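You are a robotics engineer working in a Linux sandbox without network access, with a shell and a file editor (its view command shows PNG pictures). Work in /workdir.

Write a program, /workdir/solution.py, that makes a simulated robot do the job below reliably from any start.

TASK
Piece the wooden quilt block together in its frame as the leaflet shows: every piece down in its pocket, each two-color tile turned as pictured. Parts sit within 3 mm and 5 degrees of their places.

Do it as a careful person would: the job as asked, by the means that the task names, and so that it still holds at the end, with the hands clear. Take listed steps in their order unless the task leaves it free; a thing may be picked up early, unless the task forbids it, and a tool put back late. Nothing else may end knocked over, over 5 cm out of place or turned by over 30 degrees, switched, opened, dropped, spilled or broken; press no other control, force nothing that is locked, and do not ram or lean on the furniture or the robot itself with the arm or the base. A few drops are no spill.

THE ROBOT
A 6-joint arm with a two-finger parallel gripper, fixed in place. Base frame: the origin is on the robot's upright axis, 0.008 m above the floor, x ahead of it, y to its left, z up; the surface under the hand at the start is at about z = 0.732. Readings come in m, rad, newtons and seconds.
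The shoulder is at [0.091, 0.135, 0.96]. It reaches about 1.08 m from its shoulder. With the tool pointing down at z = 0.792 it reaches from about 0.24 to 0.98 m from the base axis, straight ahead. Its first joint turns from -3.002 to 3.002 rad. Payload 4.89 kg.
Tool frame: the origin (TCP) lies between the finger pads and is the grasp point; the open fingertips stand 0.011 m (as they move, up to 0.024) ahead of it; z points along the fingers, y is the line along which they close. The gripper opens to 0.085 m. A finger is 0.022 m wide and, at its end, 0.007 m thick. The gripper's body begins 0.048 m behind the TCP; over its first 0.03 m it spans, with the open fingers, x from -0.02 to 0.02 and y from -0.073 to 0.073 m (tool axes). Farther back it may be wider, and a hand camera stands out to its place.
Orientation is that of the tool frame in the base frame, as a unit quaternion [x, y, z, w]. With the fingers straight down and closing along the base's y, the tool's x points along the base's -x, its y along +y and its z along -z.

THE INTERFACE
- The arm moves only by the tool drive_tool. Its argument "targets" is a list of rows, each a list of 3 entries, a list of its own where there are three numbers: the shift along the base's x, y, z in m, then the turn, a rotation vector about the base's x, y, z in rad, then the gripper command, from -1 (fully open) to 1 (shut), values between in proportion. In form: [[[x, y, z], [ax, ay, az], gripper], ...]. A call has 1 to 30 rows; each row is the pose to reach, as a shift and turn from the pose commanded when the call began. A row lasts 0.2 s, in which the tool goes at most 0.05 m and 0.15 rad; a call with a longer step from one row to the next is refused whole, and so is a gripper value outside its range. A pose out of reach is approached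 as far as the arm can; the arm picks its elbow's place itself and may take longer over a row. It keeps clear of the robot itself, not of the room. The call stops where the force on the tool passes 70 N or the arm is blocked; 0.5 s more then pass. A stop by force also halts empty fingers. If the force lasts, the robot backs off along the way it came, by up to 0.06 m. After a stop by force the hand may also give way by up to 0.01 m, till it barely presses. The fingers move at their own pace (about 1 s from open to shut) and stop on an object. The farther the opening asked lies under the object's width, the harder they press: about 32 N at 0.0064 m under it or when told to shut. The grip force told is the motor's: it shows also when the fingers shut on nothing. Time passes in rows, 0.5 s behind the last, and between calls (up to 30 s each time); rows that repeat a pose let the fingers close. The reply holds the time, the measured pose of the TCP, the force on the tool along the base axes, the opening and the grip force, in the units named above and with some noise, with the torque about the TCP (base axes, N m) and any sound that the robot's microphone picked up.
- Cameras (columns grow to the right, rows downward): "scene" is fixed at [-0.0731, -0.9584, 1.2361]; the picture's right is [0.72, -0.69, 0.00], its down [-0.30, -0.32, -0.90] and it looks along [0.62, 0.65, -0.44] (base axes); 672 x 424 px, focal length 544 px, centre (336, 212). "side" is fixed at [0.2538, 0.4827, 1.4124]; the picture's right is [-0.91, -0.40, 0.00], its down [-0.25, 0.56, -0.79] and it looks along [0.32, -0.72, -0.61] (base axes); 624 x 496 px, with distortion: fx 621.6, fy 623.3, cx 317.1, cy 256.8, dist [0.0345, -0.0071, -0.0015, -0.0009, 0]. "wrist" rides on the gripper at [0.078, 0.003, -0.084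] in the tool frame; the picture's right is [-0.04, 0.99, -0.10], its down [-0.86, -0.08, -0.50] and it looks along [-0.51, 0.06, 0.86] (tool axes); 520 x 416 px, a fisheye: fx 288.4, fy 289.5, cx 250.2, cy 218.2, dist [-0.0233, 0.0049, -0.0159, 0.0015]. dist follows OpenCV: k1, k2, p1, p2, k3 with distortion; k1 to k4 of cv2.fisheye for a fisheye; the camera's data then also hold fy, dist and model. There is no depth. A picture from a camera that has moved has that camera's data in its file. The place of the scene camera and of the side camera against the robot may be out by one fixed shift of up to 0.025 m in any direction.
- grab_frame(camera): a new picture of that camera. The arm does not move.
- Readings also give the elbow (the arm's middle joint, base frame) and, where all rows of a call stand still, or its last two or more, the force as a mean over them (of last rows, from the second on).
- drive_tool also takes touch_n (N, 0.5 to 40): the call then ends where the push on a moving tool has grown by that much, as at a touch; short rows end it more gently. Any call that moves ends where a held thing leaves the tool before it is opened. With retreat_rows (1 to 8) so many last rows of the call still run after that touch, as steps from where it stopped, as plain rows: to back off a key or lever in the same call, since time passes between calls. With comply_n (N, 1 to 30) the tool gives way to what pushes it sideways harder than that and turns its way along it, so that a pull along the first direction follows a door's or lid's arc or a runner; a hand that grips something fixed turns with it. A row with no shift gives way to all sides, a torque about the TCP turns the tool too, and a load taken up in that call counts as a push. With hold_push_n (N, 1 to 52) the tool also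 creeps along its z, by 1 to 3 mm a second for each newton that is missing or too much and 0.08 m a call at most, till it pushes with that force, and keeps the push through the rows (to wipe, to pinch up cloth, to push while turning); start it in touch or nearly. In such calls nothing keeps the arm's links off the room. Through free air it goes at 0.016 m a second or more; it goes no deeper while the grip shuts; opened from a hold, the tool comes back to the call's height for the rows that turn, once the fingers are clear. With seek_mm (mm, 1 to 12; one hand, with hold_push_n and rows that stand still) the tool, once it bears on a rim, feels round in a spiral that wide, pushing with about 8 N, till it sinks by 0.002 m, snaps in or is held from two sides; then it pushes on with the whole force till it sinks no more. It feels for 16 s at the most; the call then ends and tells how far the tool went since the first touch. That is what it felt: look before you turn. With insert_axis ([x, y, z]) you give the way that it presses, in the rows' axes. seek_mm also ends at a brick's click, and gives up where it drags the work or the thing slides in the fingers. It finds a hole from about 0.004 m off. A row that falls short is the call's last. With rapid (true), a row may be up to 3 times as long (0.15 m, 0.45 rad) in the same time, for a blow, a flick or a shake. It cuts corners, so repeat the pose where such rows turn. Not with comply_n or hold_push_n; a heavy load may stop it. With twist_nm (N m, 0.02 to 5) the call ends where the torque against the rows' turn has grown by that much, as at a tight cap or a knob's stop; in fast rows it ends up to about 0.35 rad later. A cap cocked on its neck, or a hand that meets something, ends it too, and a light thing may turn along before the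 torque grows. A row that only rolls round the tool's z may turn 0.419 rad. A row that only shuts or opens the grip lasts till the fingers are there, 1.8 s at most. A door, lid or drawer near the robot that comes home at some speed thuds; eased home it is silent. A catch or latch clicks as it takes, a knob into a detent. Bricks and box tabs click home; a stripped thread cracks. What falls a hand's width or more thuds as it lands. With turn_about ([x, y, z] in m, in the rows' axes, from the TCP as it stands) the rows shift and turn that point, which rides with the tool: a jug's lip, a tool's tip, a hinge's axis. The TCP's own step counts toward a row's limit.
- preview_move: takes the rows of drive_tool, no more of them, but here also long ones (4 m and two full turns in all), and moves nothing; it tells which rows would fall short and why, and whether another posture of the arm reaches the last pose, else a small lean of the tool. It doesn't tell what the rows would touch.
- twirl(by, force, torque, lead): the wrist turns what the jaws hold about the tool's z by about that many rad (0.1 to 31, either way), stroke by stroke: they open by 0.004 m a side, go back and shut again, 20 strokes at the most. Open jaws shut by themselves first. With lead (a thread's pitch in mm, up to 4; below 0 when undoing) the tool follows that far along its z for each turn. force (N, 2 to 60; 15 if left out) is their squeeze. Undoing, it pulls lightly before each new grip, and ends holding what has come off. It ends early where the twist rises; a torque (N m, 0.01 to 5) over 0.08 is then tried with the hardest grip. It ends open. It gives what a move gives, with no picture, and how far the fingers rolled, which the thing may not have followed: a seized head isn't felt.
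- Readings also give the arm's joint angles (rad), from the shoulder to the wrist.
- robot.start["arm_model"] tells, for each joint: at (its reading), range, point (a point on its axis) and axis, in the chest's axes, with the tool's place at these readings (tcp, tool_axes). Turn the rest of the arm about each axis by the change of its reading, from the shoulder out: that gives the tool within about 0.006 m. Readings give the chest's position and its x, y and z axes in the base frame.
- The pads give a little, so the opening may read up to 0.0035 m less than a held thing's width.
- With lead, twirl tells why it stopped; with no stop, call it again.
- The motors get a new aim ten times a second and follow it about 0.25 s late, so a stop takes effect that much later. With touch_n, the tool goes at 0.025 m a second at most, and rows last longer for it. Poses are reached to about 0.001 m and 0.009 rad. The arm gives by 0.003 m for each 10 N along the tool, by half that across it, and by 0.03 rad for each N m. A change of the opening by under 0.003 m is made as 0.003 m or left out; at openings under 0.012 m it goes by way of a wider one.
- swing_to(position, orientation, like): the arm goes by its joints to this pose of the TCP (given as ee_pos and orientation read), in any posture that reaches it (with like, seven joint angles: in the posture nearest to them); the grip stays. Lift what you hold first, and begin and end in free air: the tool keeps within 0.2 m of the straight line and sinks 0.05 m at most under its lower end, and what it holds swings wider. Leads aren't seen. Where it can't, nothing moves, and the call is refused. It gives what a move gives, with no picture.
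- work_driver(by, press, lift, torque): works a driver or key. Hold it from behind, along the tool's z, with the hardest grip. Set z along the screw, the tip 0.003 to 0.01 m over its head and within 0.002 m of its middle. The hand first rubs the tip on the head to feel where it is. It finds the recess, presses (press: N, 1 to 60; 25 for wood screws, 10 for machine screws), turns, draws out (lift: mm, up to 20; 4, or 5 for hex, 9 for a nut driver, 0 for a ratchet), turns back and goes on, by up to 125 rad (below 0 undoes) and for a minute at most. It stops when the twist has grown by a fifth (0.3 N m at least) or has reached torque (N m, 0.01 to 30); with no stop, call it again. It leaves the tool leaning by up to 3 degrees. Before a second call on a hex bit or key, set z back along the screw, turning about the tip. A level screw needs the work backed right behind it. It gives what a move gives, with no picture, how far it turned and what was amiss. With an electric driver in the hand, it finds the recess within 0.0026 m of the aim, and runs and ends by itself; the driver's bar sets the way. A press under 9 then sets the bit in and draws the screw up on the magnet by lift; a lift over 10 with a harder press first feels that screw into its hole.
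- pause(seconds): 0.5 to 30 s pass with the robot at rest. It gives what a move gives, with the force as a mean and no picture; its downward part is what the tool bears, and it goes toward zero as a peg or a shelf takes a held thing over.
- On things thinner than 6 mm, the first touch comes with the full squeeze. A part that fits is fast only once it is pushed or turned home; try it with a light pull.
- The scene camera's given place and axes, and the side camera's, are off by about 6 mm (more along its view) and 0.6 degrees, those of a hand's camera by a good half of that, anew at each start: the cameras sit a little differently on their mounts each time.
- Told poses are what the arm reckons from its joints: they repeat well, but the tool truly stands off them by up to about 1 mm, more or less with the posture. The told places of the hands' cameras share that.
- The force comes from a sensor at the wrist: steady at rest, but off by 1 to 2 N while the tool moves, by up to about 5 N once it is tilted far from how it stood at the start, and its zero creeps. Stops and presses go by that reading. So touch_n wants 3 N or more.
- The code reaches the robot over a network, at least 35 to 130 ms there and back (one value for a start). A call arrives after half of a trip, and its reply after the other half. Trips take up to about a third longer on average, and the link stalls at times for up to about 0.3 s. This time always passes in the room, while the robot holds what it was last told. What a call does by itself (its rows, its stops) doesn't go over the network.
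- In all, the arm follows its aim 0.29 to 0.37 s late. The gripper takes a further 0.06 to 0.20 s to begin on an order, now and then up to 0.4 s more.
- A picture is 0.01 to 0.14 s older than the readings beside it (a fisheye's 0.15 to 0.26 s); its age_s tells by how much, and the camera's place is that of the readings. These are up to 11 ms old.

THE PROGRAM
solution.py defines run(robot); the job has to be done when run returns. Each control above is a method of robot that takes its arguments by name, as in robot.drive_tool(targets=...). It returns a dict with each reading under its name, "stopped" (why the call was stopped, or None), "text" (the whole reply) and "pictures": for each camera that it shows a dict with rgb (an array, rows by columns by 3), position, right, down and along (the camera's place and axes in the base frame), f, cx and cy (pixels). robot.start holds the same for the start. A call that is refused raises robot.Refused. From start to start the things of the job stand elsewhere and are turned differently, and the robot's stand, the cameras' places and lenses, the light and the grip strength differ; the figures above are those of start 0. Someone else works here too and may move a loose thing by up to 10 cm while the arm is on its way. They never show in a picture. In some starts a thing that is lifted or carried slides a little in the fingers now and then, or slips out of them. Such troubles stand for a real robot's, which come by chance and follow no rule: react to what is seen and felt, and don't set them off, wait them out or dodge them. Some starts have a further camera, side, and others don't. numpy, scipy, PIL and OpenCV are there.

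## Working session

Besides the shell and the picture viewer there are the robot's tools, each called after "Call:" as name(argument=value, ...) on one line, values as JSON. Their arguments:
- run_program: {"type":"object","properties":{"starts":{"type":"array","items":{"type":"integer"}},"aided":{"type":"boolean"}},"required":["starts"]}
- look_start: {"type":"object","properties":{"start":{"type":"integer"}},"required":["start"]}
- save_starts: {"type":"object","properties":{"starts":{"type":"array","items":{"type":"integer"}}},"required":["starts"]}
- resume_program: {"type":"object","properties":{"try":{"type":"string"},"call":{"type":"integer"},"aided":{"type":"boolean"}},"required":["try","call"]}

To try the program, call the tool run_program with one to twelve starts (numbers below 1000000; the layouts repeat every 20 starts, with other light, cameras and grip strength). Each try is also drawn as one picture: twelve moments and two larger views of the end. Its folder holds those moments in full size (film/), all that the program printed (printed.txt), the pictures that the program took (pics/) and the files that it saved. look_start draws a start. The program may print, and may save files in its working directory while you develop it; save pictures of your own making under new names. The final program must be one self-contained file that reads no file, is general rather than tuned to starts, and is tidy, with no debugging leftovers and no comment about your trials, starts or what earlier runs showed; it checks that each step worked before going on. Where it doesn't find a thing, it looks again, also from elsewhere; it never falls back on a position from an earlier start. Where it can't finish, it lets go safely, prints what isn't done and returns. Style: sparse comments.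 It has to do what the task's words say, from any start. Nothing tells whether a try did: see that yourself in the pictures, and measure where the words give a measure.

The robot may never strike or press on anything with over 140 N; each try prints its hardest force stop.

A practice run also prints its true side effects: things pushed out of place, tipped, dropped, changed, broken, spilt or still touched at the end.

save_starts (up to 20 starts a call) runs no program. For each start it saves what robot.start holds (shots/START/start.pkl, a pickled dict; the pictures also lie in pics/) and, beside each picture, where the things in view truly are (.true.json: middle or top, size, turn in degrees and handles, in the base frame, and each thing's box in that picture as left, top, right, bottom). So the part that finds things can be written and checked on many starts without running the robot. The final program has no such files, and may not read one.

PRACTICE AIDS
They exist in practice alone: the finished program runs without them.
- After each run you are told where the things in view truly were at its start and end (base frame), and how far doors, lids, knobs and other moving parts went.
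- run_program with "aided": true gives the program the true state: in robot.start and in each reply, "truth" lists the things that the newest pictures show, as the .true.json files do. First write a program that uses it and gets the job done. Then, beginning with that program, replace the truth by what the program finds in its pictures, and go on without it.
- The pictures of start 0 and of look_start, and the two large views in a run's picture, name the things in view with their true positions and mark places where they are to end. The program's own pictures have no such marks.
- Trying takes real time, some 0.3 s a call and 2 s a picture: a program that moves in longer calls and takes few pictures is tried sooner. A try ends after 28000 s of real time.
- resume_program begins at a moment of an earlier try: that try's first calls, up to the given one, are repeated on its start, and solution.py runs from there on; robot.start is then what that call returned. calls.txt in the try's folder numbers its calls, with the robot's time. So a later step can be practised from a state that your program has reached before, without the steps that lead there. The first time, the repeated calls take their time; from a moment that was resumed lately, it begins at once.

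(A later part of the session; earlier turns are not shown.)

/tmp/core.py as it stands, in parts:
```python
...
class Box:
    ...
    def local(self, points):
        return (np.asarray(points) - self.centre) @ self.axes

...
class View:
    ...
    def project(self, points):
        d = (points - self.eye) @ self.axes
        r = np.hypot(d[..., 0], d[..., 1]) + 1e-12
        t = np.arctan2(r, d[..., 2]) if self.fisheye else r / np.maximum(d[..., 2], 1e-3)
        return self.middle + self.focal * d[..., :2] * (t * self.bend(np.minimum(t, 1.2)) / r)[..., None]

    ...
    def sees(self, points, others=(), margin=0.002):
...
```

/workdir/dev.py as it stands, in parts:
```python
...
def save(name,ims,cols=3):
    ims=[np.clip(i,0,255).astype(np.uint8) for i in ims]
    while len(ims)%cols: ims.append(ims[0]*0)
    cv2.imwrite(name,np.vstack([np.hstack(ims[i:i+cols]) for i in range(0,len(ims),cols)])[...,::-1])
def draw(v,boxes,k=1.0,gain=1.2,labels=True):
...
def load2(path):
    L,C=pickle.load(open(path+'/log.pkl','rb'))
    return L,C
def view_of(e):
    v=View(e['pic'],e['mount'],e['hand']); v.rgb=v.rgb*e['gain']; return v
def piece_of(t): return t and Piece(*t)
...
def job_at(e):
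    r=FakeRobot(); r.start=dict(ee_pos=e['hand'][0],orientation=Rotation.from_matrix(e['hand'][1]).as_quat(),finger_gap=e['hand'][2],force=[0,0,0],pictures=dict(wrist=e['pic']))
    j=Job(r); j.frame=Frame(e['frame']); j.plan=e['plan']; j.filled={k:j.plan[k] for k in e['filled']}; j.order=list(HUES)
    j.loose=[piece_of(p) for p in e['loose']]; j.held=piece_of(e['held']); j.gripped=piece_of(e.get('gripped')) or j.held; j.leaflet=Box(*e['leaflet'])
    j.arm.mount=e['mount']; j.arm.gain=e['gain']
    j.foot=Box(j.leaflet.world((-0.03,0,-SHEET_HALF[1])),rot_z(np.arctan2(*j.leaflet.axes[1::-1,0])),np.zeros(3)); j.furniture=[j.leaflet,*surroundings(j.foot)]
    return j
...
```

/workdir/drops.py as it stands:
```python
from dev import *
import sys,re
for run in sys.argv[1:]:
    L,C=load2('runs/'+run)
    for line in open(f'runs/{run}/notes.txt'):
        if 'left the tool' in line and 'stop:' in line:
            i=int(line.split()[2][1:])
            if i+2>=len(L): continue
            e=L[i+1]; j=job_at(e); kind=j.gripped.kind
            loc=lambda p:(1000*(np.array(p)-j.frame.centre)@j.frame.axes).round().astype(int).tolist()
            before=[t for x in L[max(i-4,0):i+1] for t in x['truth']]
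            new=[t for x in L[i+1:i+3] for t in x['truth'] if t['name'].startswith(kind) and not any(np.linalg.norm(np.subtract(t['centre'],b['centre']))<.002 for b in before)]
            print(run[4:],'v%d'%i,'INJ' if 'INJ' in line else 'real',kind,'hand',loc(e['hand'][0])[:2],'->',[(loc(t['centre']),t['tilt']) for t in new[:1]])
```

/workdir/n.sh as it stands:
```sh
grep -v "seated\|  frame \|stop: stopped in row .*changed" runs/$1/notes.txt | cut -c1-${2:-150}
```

Call:
run_program(starts=[22,23,30,39,38,31,37,36,25,20], aided=true)

```text
start 22: the program ran to its end; ended at 996 s after 527 calls; force stops 0; side effects: none; picture: runs/010_start22/film.png
truly, at the start (base frame, m): quilt frame middle [0.508, -0.093, 0.752], turned -102.0 degrees; yellow middle tile middle [0.529, 0.338, 0.748], turned 72.0 degrees; green and cream tile middle [0.542, 0.186, 0.752], turned 21.0 degrees; red and cream tile middle [0.462, 0.238, 0.752], turned 111.0 degrees; blue border strip middle [0.451, -0.345, 0.752], turned 91.0 degrees; orange corner block middle [0.376, -0.238, 0.752], turned -21.0 degrees; green and cream tile middle [0.396, 0.306, 0.752], turned 30.0 degrees; red and cream tile middle [0.509, 0.104, 0.752], turned 159.0 degrees; blue border strip middle [0.496, -0.361, 0.752], turned 102.0 degrees; orange corner block middle [0.408, -0.331, 0.752], turned -70.0 degrees; green and cream tile middle [0.709, 0.234, 0.744], turned -139.0 degrees; red and cream tile middle [0.363, 0.182, 0.752], turned -21.0 degrees; blue border strip middle [0.556, -0.352, 0.752], turned 97.0 degrees; orange corner block middle [0.38, -0.366, 0.752], turned 137.0 degrees; green and cream tile middle [0.47, 0.299, 0.752], turned 114.0 degrees; red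 and cream tile middle [0.325, -0.056, 0.749], turned -78.0 degrees
truly, at the end (base frame, m): quilt frame middle [0.506, -0.095, 0.752], turned -102.0 degrees; yellow middle tile middle [0.506, -0.095, 0.763], turned 78.0 degrees; green and cream tile middle [0.518, -0.043, 0.763], turned -12.0 degrees; red and cream tile middle [0.465, -0.032, 0.763], turned 78.0 degrees; blue border strip middle [0.487, -0.189, 0.763], turned 168.0 degrees; orange corner block middle [0.62, -0.021, 0.763], turned -12.0 degrees; green and cream tile middle [0.454, -0.085, 0.763], turned 78.0 degrees; red and cream tile middle [0.443, -0.136, 0.763], turned 168.0 degrees; blue border strip middle [0.525, -0.001, 0.763], turned 168.0 degrees; orange corner block middle [0.393, -0.169, 0.764], turned -11.0 degrees; green and cream tile middle [0.558, -0.106, 0.763], turned -102.0 degrees; red and cream tile middle [0.57, -0.053, 0.763], turned -12.0 degrees; blue border strip middle [0.6, -0.115, 0.763], turned -102.0 degrees; orange corner block middle [0.432, 0.018, 0.763], turned -102.0 degrees; green and cream tile middle [0.496, -0.147, 0.763], turned 169.0 degrees; red and cream tile middle [0.548, -0.158, 0.763], turned -101.0 degrees
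Trying again: the piece slipped out of the fingers
Trying again: the piece slipped out of the fingers
Trying again: the piece slipped out of the fingers
Trying again: the piece slipped out of the fingers
The quilt block is complete.

start 23: the program ran to its end; ended at 380 s after 229 calls; force stops 0; side effects: none; picture: runs/010_start23/film.png
truly, at the start (base frame, m): quilt frame middle [0.647, -0.146, 0.749], turned -98.0 degrees; yellow middle tile middle [0.481, 0.135, 0.747], turned -172.0 degrees; green and cream tile middle [0.633, 0.222, 0.749], turned 149.0 degrees; red and cream tile middle [0.498, 0.21, 0.749], turned -39.0 degrees; blue border strip middle [0.572, -0.395, 0.749], turned 82.0 degrees; orange corner block middle [0.539, -0.349, 0.749], turned -96.0 degrees; green and cream tile middle [0.59, 0.054, 0.749], turned -146.0 degrees; red and cream tile middle [0.625, 0.156, 0.749], turned -41.0 degrees; blue border strip middle [0.61, -0.412, 0.749], turned 80.0 degrees; orange corner block middle [0.486, -0.188, 0.749], turned -138.0 degrees; green and cream tile middle [0.861, 0.135, 0.741], turned 65.0 degrees; red and cream tile middle [0.781, 0.27, 0.746], turned -29.0 degrees; blue border strip middle [0.681, -0.408, 0.749], turned 83.0 degrees; orange corner block middle [0.496, -0.444, 0.749], turned -109.0 degrees; green and cream tile middle [0.568, 0.24, 0.749], turned 177.0 degrees; red and cream tile middle [0.511, 0.056, 0.749], turned 103.0 degrees
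truly, at the end (base frame, m): quilt frame middle [0.647, -0.146, 0.749], turned -98.0 degrees; yellow middle tile middle [0.598, -0.005, 0.761], turned 168.0 degrees; green and cream tile middle [0.633, 0.222, 0.749], turned 149.0 degrees; red and cream tile middle [0.498, 0.21, 0.749], turned -39.0 degrees; blue border strip middle [0.572, -0.395, 0.749], turned 82.0 degrees; orange corner block middle [0.539, -0.349, 0.749], turned -96.0 degrees; green and cream tile middle [0.59, 0.055, 0.749], turned -146.0 degrees; red and cream tile middle [0.625, 0.156, 0.749], turned -41.0 degrees; blue border strip middle [0.61, -0.412, 0.749], turned 80.0 degrees; orange corner block middle [0.486, -0.188, 0.749], turned -138.0 degrees; green and cream tile middle [0.861, 0.135, 0.741], turned 65.0 degrees; red and cream tile middle [0.781, 0.27, 0.746], turned -29.0 degrees; blue border strip middle [0.681, -0.408, 0.749], turned 83.0 degrees; orange corner block middle [0.496, -0.444, 0.749], turned -109.0 degrees; green and cream tile middle [0.568, 0.24, 0.749], turned 177.0 degrees; red and cream tile middle [0.511, 0.055, 0.749], turned 103.0 degrees
Trying again: the piece slipped out of the fingers
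Trying again: the yellow tile looks different from close by
Trying again: the yellow tile is out of reach
Trying again: the yellow tile is not where it was
Trying again: the yellow tile lies awkwardly
Trying again: the yellow tile looks different from close by
Trying again: the yellow tile looks different from close by
Trying again: the yellow tile lies awkwardly
Trying again: the yellow tile looks different from close by
Trying again: the yellow tile looks different from close by
Trying again: the yellow tile is not where it was
Trying again: the yellow tile looks different from close by
Trying again: the yellow tile looks different from close by
Stopped: the yellow tile looks different from close by
Not done: still to be placed are 1 x yellow tile, 4 x red tile, 4 x green tile, 4 x strip, 4 x corner block.

start 30: the program ran to its end; ended at 958 s after 503 calls; force stops 0; side effects: none; picture: runs/010_start30/film.png
truly, at the start (base frame, m): quilt frame middle [0.604, -0.053, 0.765], turned -90.0 degrees; yellow middle tile middle [0.449, 0.268, 0.765], turned 179.0 degrees; green and cream tile middle [0.709, 0.351, 0.762], turned -73.0 degrees; red and cream tile middle [0.563, 0.353, 0.762], turned 163.0 degrees; blue border strip middle [0.531, -0.307, 0.765], turned 101.0 degrees; orange corner block middle [0.543, -0.2, 0.765], turned 105.0 degrees; green and cream tile middle [0.509, 0.224, 0.765], turned 46.0 degrees; red and cream tile middle [0.615, 0.286, 0.765], turned 162.0 degrees; blue border strip middle [0.589, -0.321, 0.765], turned 98.0 degrees; orange corner block middle [0.446, -0.286, 0.765], turned -148.0 degrees; green and cream tile middle [0.788, 0.248, 0.757], turned 74.0 degrees; red and cream tile middle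 [0.685, 0.289, 0.765], turned 178.0 degrees; blue border strip middle [0.642, -0.285, 0.765], turned -88.0 degrees; orange corner block middle [0.448, -0.173, 0.765], turned 162.0 degrees; green and cream tile middle [0.504, 0.126, 0.765], turned 164.0 degrees; red and cream tile middle [0.427, 0.107, 0.765], turned -43.0 degrees
truly, at the end (base frame, m): quilt frame middle [0.603, -0.053, 0.765], turned -90.0 degrees; yellow middle tile middle [0.603, -0.052, 0.778], turned -180.0 degrees; green and cream tile middle [0.664, -0.053, 0.778], turned -90.0 degrees; red and cream tile middle [0.542, 0.008, 0.778], turned 91.0 degrees; blue border strip middle [0.604, -0.163, 0.778], turned -180.0 degrees; orange corner block middle [0.492, 0.057, 0.778], turned -180.0 degrees; green and cream tile middle [0.543, -0.053, 0.778], turned 90.0 degrees; red and cream tile middle [0.665, -0.113, 0.778], turned -89.0 degrees; blue border strip middle [0.713, -0.052, 0.778], turned 90.0 degrees; orange corner block middle [0.494, -0.163, 0.778], turned 90.0 degrees; green and cream tile middle [0.603, 0.008, 0.778], turned 0.0 degrees; red and cream tile middle [0.542, -0.114, 0.778], turned -180.0 degrees; blue border strip middle [0.494, -0.054, 0.778], turned -90.0 degrees; orange corner block middle [0.714, -0.161, 0.778], turned -180.0 degrees; green and cream tile middle [0.603, -0.113, 0.778], turned -180.0 degrees; red and cream tile middle [0.664, 0.009, 0.778], turned 0.0 degrees
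Trying again: the yellow tile looks different from close by
Trying again: the piece slipped out of the fingers
Trying again: the piece slipped out of the fingers
Trying again: the piece slipped out of the fingers
Trying again: the piece slipped out of the fingers
Trying again: the piece slipped out of the fingers
The quilt block is complete.

start 39: the program ran to its end; ended at 1146 s after 639 calls; force stops 0; side effects: none; picture: runs/010_start39/film.png
truly, at the start (base frame, m): quilt frame middle [0.548, -0.191, 0.748], turned -84.0 degrees; yellow middle tile middle [0.501, 0.151, 0.748], turned 94.0 degrees; green and cream tile middle [0.351, 0.089, 0.748], turned -118.0 degrees; red and cream tile middle [0.44, 0.027, 0.748], turned 1.0 degrees; blue border strip middle [0.491, -0.455, 0.748], turned 94.0 degrees; orange corner block middle [0.439, -0.389, 0.748], turned 3.0 degrees; green and cream tile middle [0.356, 0.206, 0.745], turned 0.0 degrees; red and cream tile middle [0.534, 0.0, 0.748], turned 5.0 degrees; blue border strip middle [0.534, -0.45, 0.748], turned 87.0 degrees; orange corner block middle [0.589, -0.363, 0.748], turned 88.0 degrees; green and cream tile middle [0.722, 0.114, 0.74], turned 19.0 degrees; red and cream tile middle [0.426, 0.154, 0.748], turned -67.0 degrees; blue border strip middle [0.604, -0.468, 0.748], turned 93.0 degrees; orange corner block middle [0.406, -0.34, 0.748], turned 105.0 degrees; green and cream tile middle [0.516, 0.218, 0.745], turned -120.0 degrees; red and cream tile middle [0.641, 0.161, 0.748], turned 131.0 degrees
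truly, at the end (base frame, m): quilt frame middle [0.548, -0.191, 0.748], turned -84.0 degrees; yellow middle tile middle [0.549, -0.191, 0.76], turned 96.0 degrees; green and cream tile middle [0.555, -0.247, 0.76], turned -174.0 degrees; red and cream tile middle [0.497, -0.254, 0.76], turned -174.0 degrees; blue border strip middle [0.446, -0.203, 0.76], turned 96.0 degrees; orange corner block middle [0.457, -0.304, 0.76], turned 7.0 degrees; green and cream tile middle [0.542, -0.134, 0.76], turned 6.0 degrees; red and cream tile middle [0.599, -0.127, 0.76], turned 6.0 degrees; blue border strip middle [0.559, -0.292, 0.76], turned 6.0 degrees; orange corner block middle [0.639, -0.077, 0.76], turned 97.0 degrees; green and cream tile middle [0.492, -0.197, 0.76], turned 96.0 degrees; red and cream tile middle [0.612, -0.241, 0.76], turned -83.0 degrees; blue border strip middle [0.537, -0.089, 0.76], turned -173.0 degrees; orange corner block middle [0.661, -0.281, 0.76], turned -84.0 degrees; green and cream tile middle [0.604, -0.184, 0.76], turned -84.0 degrees; red and cream tile middle [0.485, -0.141, 0.76], turned 96.0 degrees
Trying again: the piece slipped out of the fingers
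Trying again: the green tile looks different from close by
Trying again: the piece slipped out of the fingers
Trying again: the piece slipped out of the fingers
Trying again: the piece slipped out of the fingers
Trying again: the piece slipped out of the fingers
Trying again: the piece slipped out of the fingers
Trying again: the piece slipped out of the fingers
Trying again: the piece slipped out of the fingers
Trying again: the piece slipped out of the fingers
Trying again: the piece slipped out of the fingers
Trying again: the piece slipped out of the fingers
Trying again: the fingers met something beside the corner block
The quilt block is complete.

start 38: the program ran to its end; ended at 1187 s after 652 calls; force stops 0; side effects: none; picture: runs/010_start38/film.png
truly, at the start (base frame, m): quilt frame middle [0.628, -0.087, 0.749], turned -83.0 degrees; yellow middle tile middle [0.597, 0.268, 0.749], turned 146.0 degrees; green and cream tile middle [0.651, 0.175, 0.749], turned -13.0 degrees; red and cream tile middle [0.543, 0.221, 0.749], turned -111.0 degrees; blue border strip middle [0.558, -0.349, 0.749], turned 83.0 degrees; orange corner block middle [0.473, -0.214, 0.749], turned 25.0 degrees; green and cream tile middle [0.451, 0.222, 0.749], turned 93.0 degrees; red and cream tile middle [0.568, 0.086, 0.749], turned 30.0 degrees; blue border strip middle [0.6, -0.353, 0.749], turned 88.0 degrees; orange corner block middle [0.472, -0.305, 0.749], turned -48.0 degrees; green and cream tile middle [0.766, 0.176, 0.746], turned -111.0 degrees; red and cream tile middle [0.47, 0.146, 0.749], turned -80.0 degrees; blue border strip middle [0.662, -0.346, 0.749], turned 83.0 degrees; orange corner block middle [0.522, -0.291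, 0.749], turned 173.0 degrees; green and cream tile middle [0.684, 0.243, 0.749], turned 110.0 degrees; red and cream tile middle [0.497, 0.334, 0.741], turned 153.0 degrees
truly, at the end (base frame, m): quilt frame middle [0.627, -0.087, 0.749], turned -83.0 degrees; yellow middle tile middle [0.627, -0.088, 0.761], turned -173.0 degrees; green and cream tile middle [0.62, -0.031, 0.761], turned 7.0 degrees; red and cream tile middle [0.578, -0.15, 0.761], turned -173.0 degrees; blue border strip middle [0.615, 0.014, 0.762], turned 7.0 degrees; orange corner block middle [0.715, 0.027, 0.761], turned 7.0 degrees; green and cream tile middle [0.571, -0.094, 0.761], turned 97.0 degrees; red and cream tile middle [0.69, -0.136, 0.761], turned -83.0 degrees; blue border strip middle [0.64, -0.188, 0.761], turned 7.0 degrees; orange corner block middle [0.741, -0.175, 0.761], turned -83.0 degrees; green and cream tile middle [0.683, -0.081, 0.761], turned -83.0 degrees; red and cream tile middle [0.677, -0.023, 0.761], turned 7.0 degrees; blue border strip middle [0.728, -0.075, 0.761], turned -83.0 degrees; orange corner block middle [0.538, -0.201, 0.761], turned -173.0 degrees; green and cream tile middle [0.634, -0.143, 0.761], turned -173.0 degrees; red and cream tile middle [0.563, -0.038, 0.761], turned 97.0 degrees
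Trying again: the piece slipped out of the fingers
Trying again: the piece slipped out of the fingers
Trying again: the red tile looks different from close by
Trying again: the piece slipped out of the fingers
Trying again: the piece slipped out of the fingers
Trying again: the piece slipped out of the fingers
Trying again: the piece slipped out of the fingers
Trying again: the piece slipped out of the fingers
Trying again: the piece slipped out of the fingers
Trying again: the piece slipped out of the fingers
Trying again: the strip is not where it was
Trying again: the piece slipped out of the fingers
Trying again: the piece slipped out of the fingers
Trying again: the piece slipped out of the fingers
The quilt block is complete.

start 31: the program ran to its end; ended at 932 s after 499 calls; force stops 0; side effects: none; picture: runs/010_start31/film.png
truly, at the start (base frame, m): quilt frame middle [0.56, -0.152, 0.762], turned -79.0 degrees; yellow middle tile middle [0.529, 0.014, 0.762], turned 157.0 degrees; green and cream tile middle [0.494, 0.207, 0.762], turned -117.0 degrees; red and cream tile middle [0.401, 0.194, 0.762], turned -174.0 degrees; blue border strip middle [0.495, -0.418, 0.762], turned 96.0 degrees; orange corner block middle [0.43, -0.349, 0.762], turned -71.0 degrees; green and cream tile middle [0.632, 0.079, 0.762], turned -77.0 degrees; red and cream tile middle [0.498, 0.08, 0.762], turned -115.0 degrees; blue border strip middle [0.554, -0.419, 0.762], turned 84.0 degrees; orange corner block middle [0.453, -0.38, 0.762], turned 10.0 degrees; green and cream tile middle [0.72, 0.173, 0.76], turned -38.0 degrees; red and cream tile middle [0.594, 0.158, 0.762], turned 148.0 degrees; blue border strip middle [0.617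, -0.412, 0.762], turned 74.0 degrees; orange corner block middle [0.62, -0.316, 0.762], turned -143.0 degrees; green and cream tile middle [0.419, 0.082, 0.762], turned -93.0 degrees; red and cream tile middle [0.398, -0.057, 0.762], turned -119.0 degrees
truly, at the end (base frame, m): quilt frame middle [0.559, -0.153, 0.762], turned -79.0 degrees; yellow middle tile middle [0.56, -0.153, 0.774], turned -169.0 degrees; green and cream tile middle [0.613, -0.142, 0.774], turned -79.0 degrees; red and cream tile middle [0.493, -0.11, 0.774], turned 102.0 degrees; blue border strip middle [0.539, -0.055, 0.774], turned -169.0 degrees; orange corner block middle [0.637, -0.036, 0.774], turned -79.0 degrees; green and cream tile middle [0.505, -0.163, 0.774], turned 101.0 degrees; red and cream tile middle [0.602, -0.088, 0.774], turned 11.0 degrees; blue border strip middle [0.579, -0.249, 0.774], turned 11.0 degrees; orange corner block middle [0.482, -0.269, 0.774], turned 12.0 degrees; green and cream tile middle [0.549, -0.099, 0.774], turned 11.0 degrees; red and cream tile middle [0.516, -0.218, 0.774], turned -169.0 degrees; blue border strip middle [0.656, -0.133, 0.774], turned -78.0 degrees; orange corner block middle [0.676, -0.23, 0.774], turned -169.0 degrees; green and cream tile middle [0.57, -0.206, 0.774], turned -169.0 degrees; red and cream tile middle [0.624, -0.196, 0.774], turned -79.0 degrees
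Trying again: the piece slipped out of the fingers
Trying again: the piece slipped out of the fingers
Trying again: the piece slipped out of the fingers
Trying again: the piece slipped out of the fingers
Trying again: the piece slipped out of the fingers
Trying again: the piece slipped out of the fingers
The quilt block is complete.

start 37: the program ran to its end; ended at 1141 s after 664 calls; force stops 0; side effects: plaque stone3 on the floor; picture: runs/010_start37/film.png
truly, at the start (base frame, m): quilt frame middle [0.657, -0.165, 0.762], turned -85.0 degrees; yellow middle tile middle [0.509, -0.008, 0.762], turned -139.0 degrees; green and cream tile middle [0.608, 0.071, 0.762], turned 33.0 degrees; red and cream tile middle [0.736, 0.102, 0.762], turned -39.0 degrees; blue border strip middle [0.617, -0.43, 0.762], turned 95.0 degrees; orange corner block middle [0.607, -0.322, 0.762], turned 177.0 degrees; green and cream tile middle [0.456, 0.148, 0.762], turned 128.0 degrees; red and cream tile middle [0.461, 0.07, 0.762], turned -29.0 degrees; blue border strip middle [0.655, -0.418, 0.762], turned 97.0 degrees; orange corner block middle [0.546, -0.403, 0.762], turned 7.0 degrees; green and cream tile middle [0.613, 0.0, 0.762], turned -34.0 degrees; red and cream tile middle [0.533, 0.235, 0.758], turned 41.0 degrees; blue border strip middle [0.7, -0.395, 0.762], turned 103.0 degrees; orange corner block middle [0.51, -0.441, 0.762], turned -174.0 degrees; green and cream tile middle [0.671, 0.268, 0.754], turned 89.0 degrees; red and cream tile middle [0.54, 0.11, 0.762], turned 98.0 degrees
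truly, at the end (base frame, m): quilt frame middle [0.656, -0.165, 0.762], turned -85.0 degrees; yellow middle tile middle [0.656, -0.165, 0.773], turned -175.0 degrees; green and cream tile middle [0.713, -0.16, 0.773], turned -85.0 degrees; red and cream tile middle [0.708, -0.103, 0.773], turned 5.0 degrees; blue border strip middle [0.647, -0.063, 0.773], turned -175.0 degrees; orange corner block middle [0.768, -0.258, 0.773], turned 95.0 degrees; green and cream tile middle [0.661, -0.222, 0.773], turned -175.0 degrees; red and cream tile middle [0.719, -0.218, 0.773], turned -85.0 degrees; blue border strip middle [0.666, -0.267, 0.773], turned -175.0 degrees; orange corner block middle [0.563, -0.276, 0.773], turned 5.0 degrees; green and cream tile middle [0.652, -0.108, 0.773], turned 5.0 degrees; red and cream tile middle [0.604, -0.227, 0.773], turned -175.0 degrees; blue border strip middle [0.759, -0.156, 0.773], turned 95.0 degrees; orange corner block middle [0.75, -0.054, 0.773], turned -175.0 degrees; green and cream tile middle [0.599, -0.169, 0.773], turned 95.0 degrees; red and cream tile middle [0.594, -0.113, 0.773], turned 95.0 degrees
Trying again: the piece slipped out of the fingers
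Trying again: the piece slipped out of the fingers
Trying again: the piece slipped out of the fingers
Trying again: the piece slipped out of the fingers
Trying again: the piece slipped out of the fingers
Trying again: the piece slipped out of the fingers
Trying again: the piece slipped out of the fingers
Trying again: the piece slipped out of the fingers
Trying again: the piece slipped out of the fingers
Trying again: the fingers met something beside the corner block
Trying again: the corner block may not sit right
Trying again: the piece slipped out of the fingers
Not done: still to be placed are 1 x corner block.

start 36: the program ran to its end; ended at 1071 s after 585 calls; force stops 0; side effects: none; picture: runs/010_start36/film.png
truly, at the start (base frame, m): quilt frame middle [0.5, -0.254, 0.763], turned -95.0 degrees; yellow middle tile middle [0.566, 0.05, 0.763], turned 52.0 degrees; red and cream tile middle [0.629, 0.016, 0.763], turned -40.0 degrees; green and cream tile middle [0.507, 0.016, 0.763], turned 20.0 degrees; blue border strip middle [0.342, -0.466, 0.763], turned -49.0 degrees; orange corner block middle [0.331, -0.316, 0.763], turned -56.0 degrees; red and cream tile middle [0.486, -0.052, 0.763], turned 84.0 degrees; green and cream tile middle [0.363, -0.081, 0.763], turned 110.0 degrees; blue border strip middle [0.452, -0.514, 0.763], turned -116.0 degrees; orange corner block middle [0.385, -0.404, 0.763], turned -9.0 degrees; red and cream tile middle [0.357, 0.12, 0.763], turned -176.0 degrees; green and cream tile middle [0.383, 0.036, 0.763], turned 149.0 degrees; blue border strip middle [0.507, -0.538, 0.763], turned 77.0 degrees; orange corner block middle [0.334, -0.352, 0.763], turned 103.0 degrees; red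 and cream tile middle [0.349, -0.162, 0.763], turned -90.0 degrees; green and cream tile middle [0.508, 0.154, 0.761], turned -19.0 degrees
truly, at the end (base frame, m): quilt frame middle [0.5, -0.254, 0.763], turned -95.0 degrees; yellow middle tile middle [0.5, -0.254, 0.775], turned 85.0 degrees; red and cream tile middle [0.439, -0.25, 0.775], turned 85.0 degrees; green and cream tile middle [0.565, -0.199, 0.775], turned -5.0 degrees; blue border strip middle [0.49, -0.363, 0.775], turned -5.0 degrees; orange corner block middle [0.381, -0.354, 0.776], turned 175.0 degrees; red and cream tile middle [0.505, -0.195, 0.775], turned -5.0 degrees; green and cream tile middle [0.434, -0.31, 0.775], turned 175.0 degrees; blue border strip middle [0.509, -0.146, 0.775], turned 175.0 degrees; orange corner block middle [0.618, -0.156, 0.775], turned -95.0 degrees; red and cream tile middle [0.495, -0.315, 0.775], turned 175.0 degrees; green and cream tile middle [0.445, -0.189, 0.775], turned 85.0 degrees; blue border strip middle [0.608, -0.264, 0.775], turned 85.0 degrees; orange corner block middle [0.4, -0.137, 0.776], turned 85.0 degrees; red and cream tile middle [0.56, -0.26, 0.775], turned -95.0 degrees; green and cream tile middle [0.554, -0.32, 0.775], turned -95.0 degrees
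Trying again: the piece slipped out of the fingers
Trying again: the piece slipped out of the fingers
Trying again: the piece slipped out of the fingers
Trying again: the piece slipped out of the fingers
Trying again: the piece slipped out of the fingers
Trying again: the piece slipped out of the fingers
Trying again: the piece slipped out of the fingers
Trying again: the piece slipped out of the fingers
Trying again: the piece slipped out of the fingers
The quilt block is complete.

start 25: the program ran to its end; ended at 1019 s after 579 calls; force stops 0; side effects: none; picture: runs/010_start25/film.png
truly, at the start (base frame, m): quilt frame middle [0.613, -0.252, 0.753], turned 88.0 degrees; yellow middle tile middle [0.538, -0.049, 0.753], turned 5.0 degrees; green and cream tile middle [0.613, 0.004, 0.753], turned 178.0 degrees; red and cream tile middle [0.616, 0.137, 0.745], turned 125.0 degrees; blue border strip middle [0.535, -0.535, 0.753], turned 80.0 degrees; orange corner block middle [0.733, -0.416, 0.753], turned 61.0 degrees; green and cream tile middle [0.518, 0.129, 0.749], turned -53.0 degrees; red and cream tile middle [0.601, -0.088, 0.753], turned 81.0 degrees; blue border strip middle [0.579, -0.552, 0.753], turned -97.0 degrees; orange corner block middle [0.618, -0.406, 0.753], turned -169.0 degrees; green and cream tile middle [0.802, -0.014, 0.749], turned -71.0 degrees; red and cream tile middle [0.69, 0.011, 0.753], turned -138.0 degrees; blue border strip middle [0.641, -0.518, 0.753], turned -101.0 degrees; orange corner block middle [0.477, -0.494, 0.753], turned -150.0 degrees; green and cream tile middle [0.695, 0.093, 0.753], turned -94.0 degrees; red and cream tile middle [0.7, -0.09, 0.753], turned 78.0 degrees
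truly, at the end (base frame, m): quilt frame middle [0.612, -0.252, 0.753], turned 88.0 degrees; yellow middle tile middle [0.613, -0.252, 0.765], turned -2.0 degrees; green and cream tile middle [0.611, -0.313, 0.765], turned 178.0 degrees; red and cream tile middle [0.553, -0.189, 0.765], turned 88.0 degrees; blue border strip middle [0.609, -0.362, 0.765], turned -2.0 degrees; orange corner block middle [0.5, -0.359, 0.765], turned 88.0 degrees; green and cream tile middle [0.674, -0.254, 0.765], turned -92.0 degrees; red and cream tile middle [0.549, -0.312, 0.765], turned 178.0 degrees; blue border strip middle [0.503, -0.248, 0.765], turned -92.0 degrees; orange corner block middle [0.726, -0.146, 0.766], turned 12.0 degrees; green and cream tile middle [0.552, -0.251, 0.765], turned 88.0 degrees; red and cream tile middle [0.671, -0.316, 0.765], turned -92.0 degrees; blue border strip middle [0.722, -0.256, 0.765], turned -92.0 degrees; orange corner block middle [0.756, -0.363, 0.753], turned -4.0 degrees; green and cream tile middle [0.614, -0.192, 0.765], turned -2.0 degrees; red and cream tile middle [0.676, -0.193, 0.765], turned -2.0 degrees
Trying again: the piece slipped out of the fingers
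Trying again: the piece slipped out of the fingers
Trying again: the piece slipped out of the fingers
Trying again: the piece slipped out of the fingers
Trying again: the piece slipped out of the fingers
Trying again: the piece slipped out of the fingers
Trying again: the piece slipped out of the fingers
Trying again: the corner block is not where it was
Not done: still to be placed are 1 x corner block.

start 20: the program ran to its end; ended at 852 s after 451 calls; force stops 0; side effects: none; picture: runs/010_start20/film.png
truly, at the start (base frame, m): quilt frame middle [0.586, -0.259, 0.748], turned -97.0 degrees; yellow middle tile middle [0.446, 0.065, 0.748], turned -29.0 degrees; green and cream tile middle [0.462, -0.033, 0.748], turned -107.0 degrees; red and cream tile middle [0.637, 0.033, 0.748], turned -177.0 degrees; blue border strip middle [0.549, -0.429, 0.748], turned -8.0 degrees; orange corner block middle [0.429, -0.45, 0.748], turned -140.0 degrees; green and cream tile middle [0.548, -0.084, 0.748], turned 13.0 degrees; red and cream tile middle [0.572, 0.093, 0.748], turned 58.0 degrees; blue border strip middle [0.513, -0.553, 0.748], turned 31.0 degrees; orange corner block middle [0.432, -0.381, 0.748], turned -111.0 degrees; green and cream tile middle [0.532, -0.001, 0.748], turned -157.0 degrees; red and cream tile middle [0.726, 0.126, 0.747], turned 101.0 degrees; blue border strip middle [0.612, -0.551, 0.748], turned 93.0 degrees; orange corner block middle [0.453, -0.482, 0.748], turned 139.0 degrees; green and cream tile middle [0.668, -0.095, 0.748], turned -23.0 degrees; red and cream tile middle [0.72, 0.014, 0.748], turned 145.0 degrees
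truly, at the end (base frame, m): quilt frame middle [0.586, -0.259, 0.748], turned -96.0 degrees; yellow middle tile middle [0.586, -0.259, 0.76], turned -6.0 degrees; green and cream tile middle [0.642, -0.265, 0.76], turned -96.0 degrees; red and cream tile middle [0.523, -0.308, 0.76], turned 174.0 degrees; blue border strip middle [0.574, -0.36, 0.76], turned -6.0 degrees; orange corner block middle [0.676, -0.371, 0.76], turned 174.0 degrees; green and cream tile middle [0.592, -0.203, 0.76], turned -6.0 degrees; red and cream tile middle [0.636, -0.322, 0.76], turned -96.0 degrees; blue border strip middle [0.598, -0.158, 0.76], turned -6.0 degrees; orange corner block middle [0.495, -0.146, 0.76], turned 174.0 degrees; green and cream tile middle [0.579, -0.315, 0.76], turned 174.0 degrees; red and cream tile middle [0.649, -0.209, 0.76], turned -6.0 degrees; blue border strip middle [0.687, -0.27, 0.76], turned -97.0 degrees; orange corner block middle [0.473, -0.348, 0.76], turned 174.0 degrees; green and cream tile middle [0.53, -0.253, 0.76], turned 84.0 degrees; red and cream tile middle [0.535, -0.196, 0.76], turned 84.0 degrees
Trying again: the piece slipped out of the fingers
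Trying again: the piece slipped out of the fingers
Trying again: the piece slipped out of the fingers
Trying again: the piece slipped out of the fingers
The quilt block is complete.
```

```bash
cd /workdir && grep -h "sheet" runs/010_*/notes.txt | cut -c1-110; sh n.sh 010_start23 140 | sed -n '16,50p'; cat > t28.py <<'E'
from dev import *
ims=[]
for run in sys.argv[1:]:
    L,C=load2('runs/'+run)
    idx=[int(l.split()[2][1:]) for l in open(f'runs/{run}/notes.txt') if 'looks different' in l][:2]
    for i in idx:
        kind=[l for l in open(f'runs/{run}/notes.txt') if ' pick ' in l and int(l.split()[2][1:])<=i][-1].split()[4]
        for k in (i-1,i):
            v=view_of(L[k]); ims.append(draw(v,[piece_of(p) for p in L[i]['loose'] if p[0]==kind],.9))
save('/tmp/a.png',ims,4)
E
python t28.py 010_start23 010_start30 010_start39 010_start38
```

```text
  34 c18 v8 sheet [ 0.176 -0.154  0.041] 0.98 ['yellow', 'green', 'red', 'blue', 'orange']
  35 c18 v8 sheet [ 0.185 -0.097  0.042] 0.99 ['yellow', 'green', 'red', 'blue', 'orange']
  33 c18 v8 sheet [ 0.166 -0.128  0.039] 0.97 ['yellow', 'green', 'red', 'blue', 'orange']
  34 c18 v8 sheet [ 0.169 -0.175  0.039] 0.99 ['yellow', 'green', 'red', 'blue', 'orange']
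  34 c18 v8 sheet [ 0.156 -0.152  0.038] 0.98 ['yellow', 'green', 'red', 'blue', 'orange']
  34 c18 v8 sheet [ 0.14  -0.187  0.04 ] 0.97 ['yellow', 'green', 'red', 'blue', 'orange']
  34 c18 v8 sheet [ 0.156 -0.151  0.039] 0.98 ['yellow', 'red', 'green', 'blue', 'orange']
  33 c18 v8 sheet [ 0.156 -0.152  0.04 ] 0.99 ['yellow', 'green', 'red', 'blue', 'orange']
  36 c18 v8 sheet [ 0.134 -0.159  0.04 ] 0.98 ['yellow', 'green', 'red', 'blue', 'orange']
  35 c18 v8 sheet [ 0.141 -0.153  0.04 ] 0.94 ['yellow', 'green', 'red', 'blue', 'orange']
  64 c35 v14     stop: INJECTED the held thing left the tool 15
  64 c35 v14 TROUBLE the piece slipped out of the fingers
  76 c41 v16 refind 0.97 [ 0.647 -0.146  0.759 -0.127  0.989]
  82 c47 v19 inspect 0 nnn nnn nnn nnn nnn nnn ?nn nnn nnn nnn nnn ?nn ?nn nnn nnn ?nn nnn
  87 c49 v20 pick yellow [ 0.585 -0.     0.771] [ -8.22   7.03 -22.11] 0.52
  93 c52 v21   gauge -5.30 75.18 0.28 0.15
  93 c52 v21   exact z 5.88 tilt 75.18 0.28 yaw 34.52 swing -0.17 risk 4.35 cost 4.49
  93 c52 v21 TROUBLE the yellow tile looks different from close by
 101 c58 v23 refind 0.97 [ 0.647 -0.146  0.759 -0.128  0.989]
 107 c64 v26 inspect 0 nnn nnn nnn nnn nnn nnn ?nn nnn nnn nnn nnn ?nn ?nn nnn nnn ?nn nnn
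 107 c64 v26 TROUBLE the yellow tile is out of reach
 112 c69 v28 refind 0.97 [ 0.647 -0.146  0.759 -0.128  0.989]
 119 c75 v31 inspect 0 nnn nnn nnn nnn nnn nnn ?nn nnn nnn nnn nnn ?nn nnn nnn nnn ?nn nnn
 125 c77 v32 pick yellow [ 0.587 -0.     0.759] None None
 125 c77 v32 TROUBLE the yellow tile is not where it was
 132 c82 v34 refind 0.98 [ 0.647 -0.146  0.759 -0.128  0.989]
 138 c88 v37 inspect 0 nnn nnn nnn nnn nnn nnn ?nn nnn nnn nnn nnn ?nn nnn nnn nnn ?nn nnn
 142 c90 v38 pick yellow [ 0.589 -0.002  0.756] [-2.99 -0.39  4.9 ] 0.76
 142 c90 v38 nudge [0.545 0.006 0.802] [0.571 0.001 0.802]
 153 c93 v38 TROUBLE the yellow tile lies awkwardly
 161 c99 v40 refind 0.99 [ 0.647 -0.146  0.759 -0.128  0.989]
 168 c105 v43 inspect 0 nnn nnn nnn nnn nnn nnn ?nn nnn nnn nnn nnn ?nn ?nn nnn nnn ?nn nnn
 173 c107 v44 pick yellow [ 0.6   -0.003  0.77 ] [ -8.15   7.92 -21.95] 0.55
 182 c110 v45   gauge -8.06 44.79 0.39 0.27
 182 c110 v45   exact z 7.01 tilt 44.79 0.39 yaw -56.30 swing 0.17 risk 4.12 cost 4.32
 182 c110 v45 TROUBLE the yellow tile looks different from close by
 190 c116 v47 refind 0.99 [ 0.647 -0.146  0.759 -0.128  0.989]
 197 c122 v50 inspect 0 nnn nnn nnn nnn nnn nnn ?nn nnn nnn nnn nnn ?nn nnn nnn nnn ?nn nnn
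 201 c124 v51 pick yellow [ 0.601 -0.005  0.761] [-0.34 -1.4   1.99] 0.73
 206 c127 v52   gauge -18.19 68.47 0.43 0.09
 206 c127 v52   exact z 18.06 tilt 68.47 0.43 yaw -89.37 swing 0.95 risk 11.92 cost 15.80
 206 c127 v52 TROUBLE the yellow tile looks different from close by
 216 c133 v54 refind 0.98 [ 0.647 -0.146  0.759 -0.128  0.989]
 222 c139 v57 inspect 0 nnn nnn nnn nnn nnn nnn ?nn nnn nnn nnn nnn ?nn nnn nnn nnn ?nn nnn
 226 c141 v58 pick yellow [ 0.596 -0.004  0.768] [ 4.75 -2.18 -6.98] 0.79
```

View /tmp/a.png

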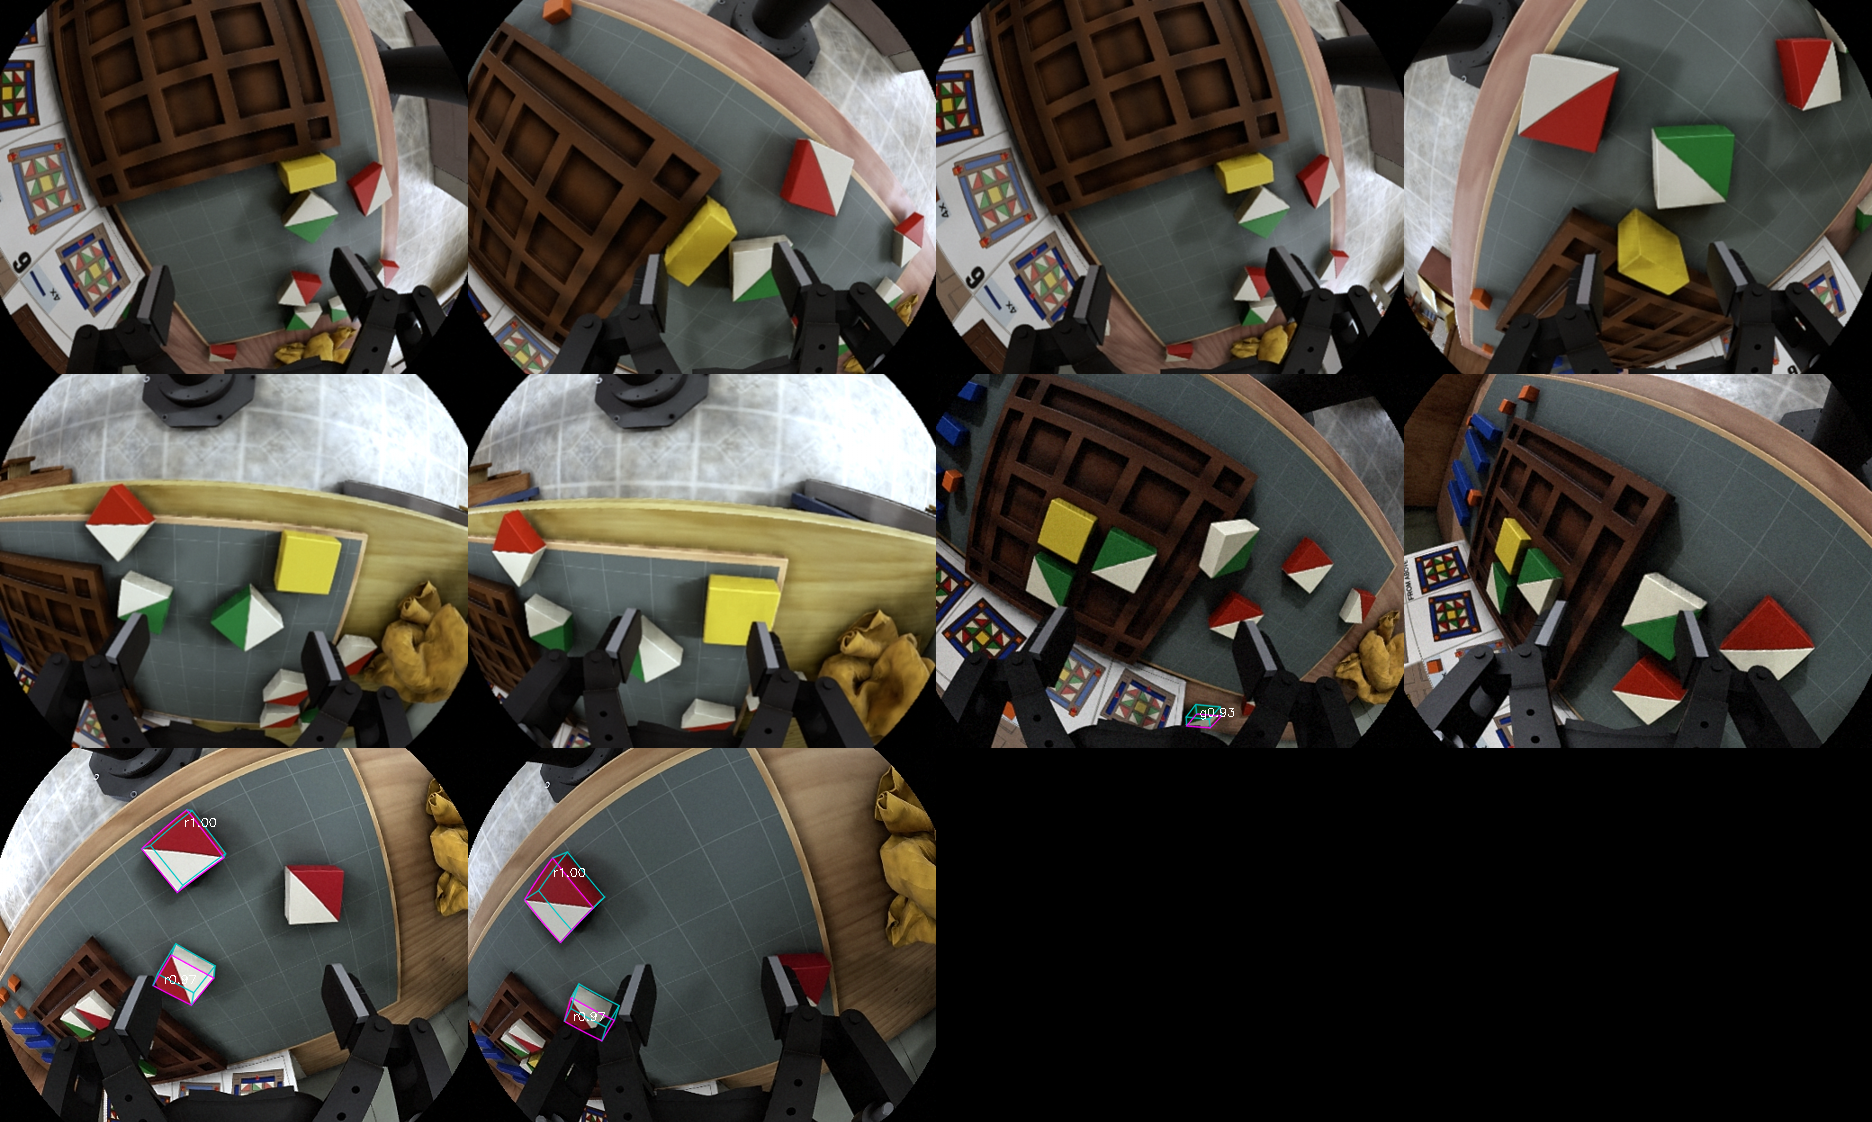

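```bash
cd /workdir && python drops.py 010_start25 010_start37 | grep orange; sh n.sh 010_start37 140 | grep -v survey | tail -32; sh n.sh 010_start25 140 | grep -v survey | grep -B8 -A5 "not where"; cat > t24.py <<'E'
from dev import *
L,C=load2('runs/010_start25')
i0=[int(l.split()[2][1:]) for l in open('runs/010_start25/notes.txt') if 'not where' in l][0]
ims=[]; c0=np.array([0.756,-0.363,0.753]); j=job_at(L[i0])
print(j.foot.local(c0),(c0-j.frame.centre)@j.frame.axes)
for i in range(i0-20,i0+20):
    e=L[i]; v=view_of(e)
    if not v.sees(c0[None])[0] or np.linalg.norm(v.eye-c0)>.33: continue
    P=[piece_of(p) for p in L[i+1]['loose'] if p[0]=='orange']
    c=v.project(c0); im=draw(v,P+[j.leaflet],2.5); im=cv2.getRectSubPix(im,(300,240),tuple(2.5*c)); cv2.putText(im,str(i),(5,20),0,.6,(255,255,0))
    ims.append(im)
save('/tmp/a.png',ims,5)
E
python t24.py
```

```text
start25 v108 INJ orange hand [52, -101] -> [([147, -108, -9], 90)]
start25 v127 INJ orange hand [-10, -154] -> [([27, -147, -9], 90)]
start37 v135 INJ orange hand [33, 109] -> [([86, 66, 18], 40)]
start37 v166 INJ orange hand [-177, -177] -> []
 970 c548 v160 pick orange [ 0.509 -0.442  0.76 ] [ 0.637  0.485 -0.508] 1.00
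 974 c551 v161   gauge -0.12 2.46 1.00 1.00
 974 c551 v161   exact z 0.00 tilt 0.00 1.00 yaw 6.56 swing -0.00 risk 0.00 cost -0.03
 980 c553 v161   gap 20.00 19.86 off [-0.184 -0.276  0.097] [1.1 0.  0.2]
 980 c553 v161 place (2, 2) 0 0.00 4.95
 988 c556 v162   held [-0.025  0.    -0.367] 0.00 1.00 1.00
 990 c558 v163   held [-0.026  0.     0.007] 0.00 1.00 1.00
 998 c561 v163   insert 1.50 False False True dip -2.48 end [-0.59   0.101  0.574] [ 0.5 -0.1  0. ] [ 0.5 -0.2  0.4]
1007 c566 v164   press (2, 2) True 0.83 0.00 0.00
1012 c569 v165 pick orange [ 0.479 -0.361  0.757] [-0.259 -0.235 -0.968] 0.84
1016 c572 v166   gauge 2.36 25.45 0.99 0.33
1016 c572 v166   exact z -2.84 tilt 25.45 0.99 yaw -39.66 swing -0.00 risk 0.00 cost 0.44
1021 c574 v166   gap 20.00 19.86 off [-0.38   0.175 -0.087] [ 0.9  0.3 -0.8]
1021 c574 v166 place (-2, -2) 1 0.00 5.04
1021 c576 v166     stop: INJECTED the held thing left the tool 5
1021 c576 v166 TROUBLE the piece slipped out of the fingers
1033 c582 v168 refind 0.97 [ 0.656 -0.165  0.77   0.088  0.993]
1039 c588 v171 inspect 15 yyy yyy yyy yyy yyy yyy yyy yyy yyy nn? nn? ?yy ?yy yy? yyy ?yy ?yy
1066 c612 v183 loose o1.00
1068 c614 v184 pick orange [0.685 0.029 0.761] [ 0.392  0.737 -0.795] 1.00
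1072 c617 v185   gauge -0.03 2.18 1.00 1.00
1072 c617 v185   exact z -0.00 tilt 0.00 1.00 yaw 5.43 swing -0.00 risk 0.00 cost 0.05
1078 c619 v185   gap 20.00 19.86 off [-0.06  -0.326  0.305] [ 0.3 -0.2 -0.1]
1078 c619 v185 place (-2, -2) 0 0.00 5.02
1084 c622 v186   held [-0.013 -0.051  0.152] 0.00 1.00 1.00
1086 c624 v187   held [-0.017 -0.07  -0.125] 0.00 1.00 1.00
1095 c627 v187   insert 1.50 False False True dip -2.47 end [ 0.187 -0.108  0.205] [-0.4 -0.1 -0.7] [ 0.4 -0.2  0.4]
1104 c632 v188   press (-2, -2) True 0.64 0.00 0.00
1132 c657 v200 loose 
1132 c657 v200 LOST orange
1138 c663 v203 inspect 16 yyy yyy yyy yyy yyy yyy yyy yyy yyy yy? nn? ?yy ?yy yy? yyy ?yy ?yy
1141 c664 v203 END 16 real 1268.43 cpu 86.82
 860 c476 v145   exact z 0.00 tilt 0.00 0.80 yaw -77.99 swing 0.00 risk 1.35 cost 1.50
 867 c478 v145   gap 20.10 21.17 off [ 0.01  -0.327  0.382] [ 0.1 -0.1 -0.1]
 867 c478 v145 place (2, 2) 1 0.00 -1.60
 872 c480 v146   held [0.022 0.08  0.611] 0.00 0.75 0.75
 874 c482 v147   held [ 0.    -0.026  0.221] 0.00 0.81 0.81
 883 c485 v147   insert 1.50 False False True dip -2.68 end [0.433 0.028 0.193] [2.8 0.3 0.6] [0.4 1.3 0.4]
 892 c490 v148   press (2, 2) True 1.33 0.00 0.00
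 898 c493 v149 pick orange [ 0.405 -0.309  0.757] None None
 898 c493 v149 TROUBLE the corner block is not where it was
 905 c498 v151 refind 0.95 [ 0.613 -0.251  0.762 -0.023  1.059]
 912 c504 v154 inspect 15 yyy yyy yyy yyy yyy yyy yyy yyy yyy n?? n?? ?yy ?yy y?? yyy ?yy ?yy
 941 c528 v166 loose o1.00
 945 c530 v167 pick orange [ 0.735 -0.415  0.75 ] [-0.796  0.235  0.102] 0.92
 950 c533 v168   gauge -0.70 1.52 0.92 0.92
[-0.0092 -0.0834  0.0139] [ 0.1463 -0.1062 -0.0091]
```

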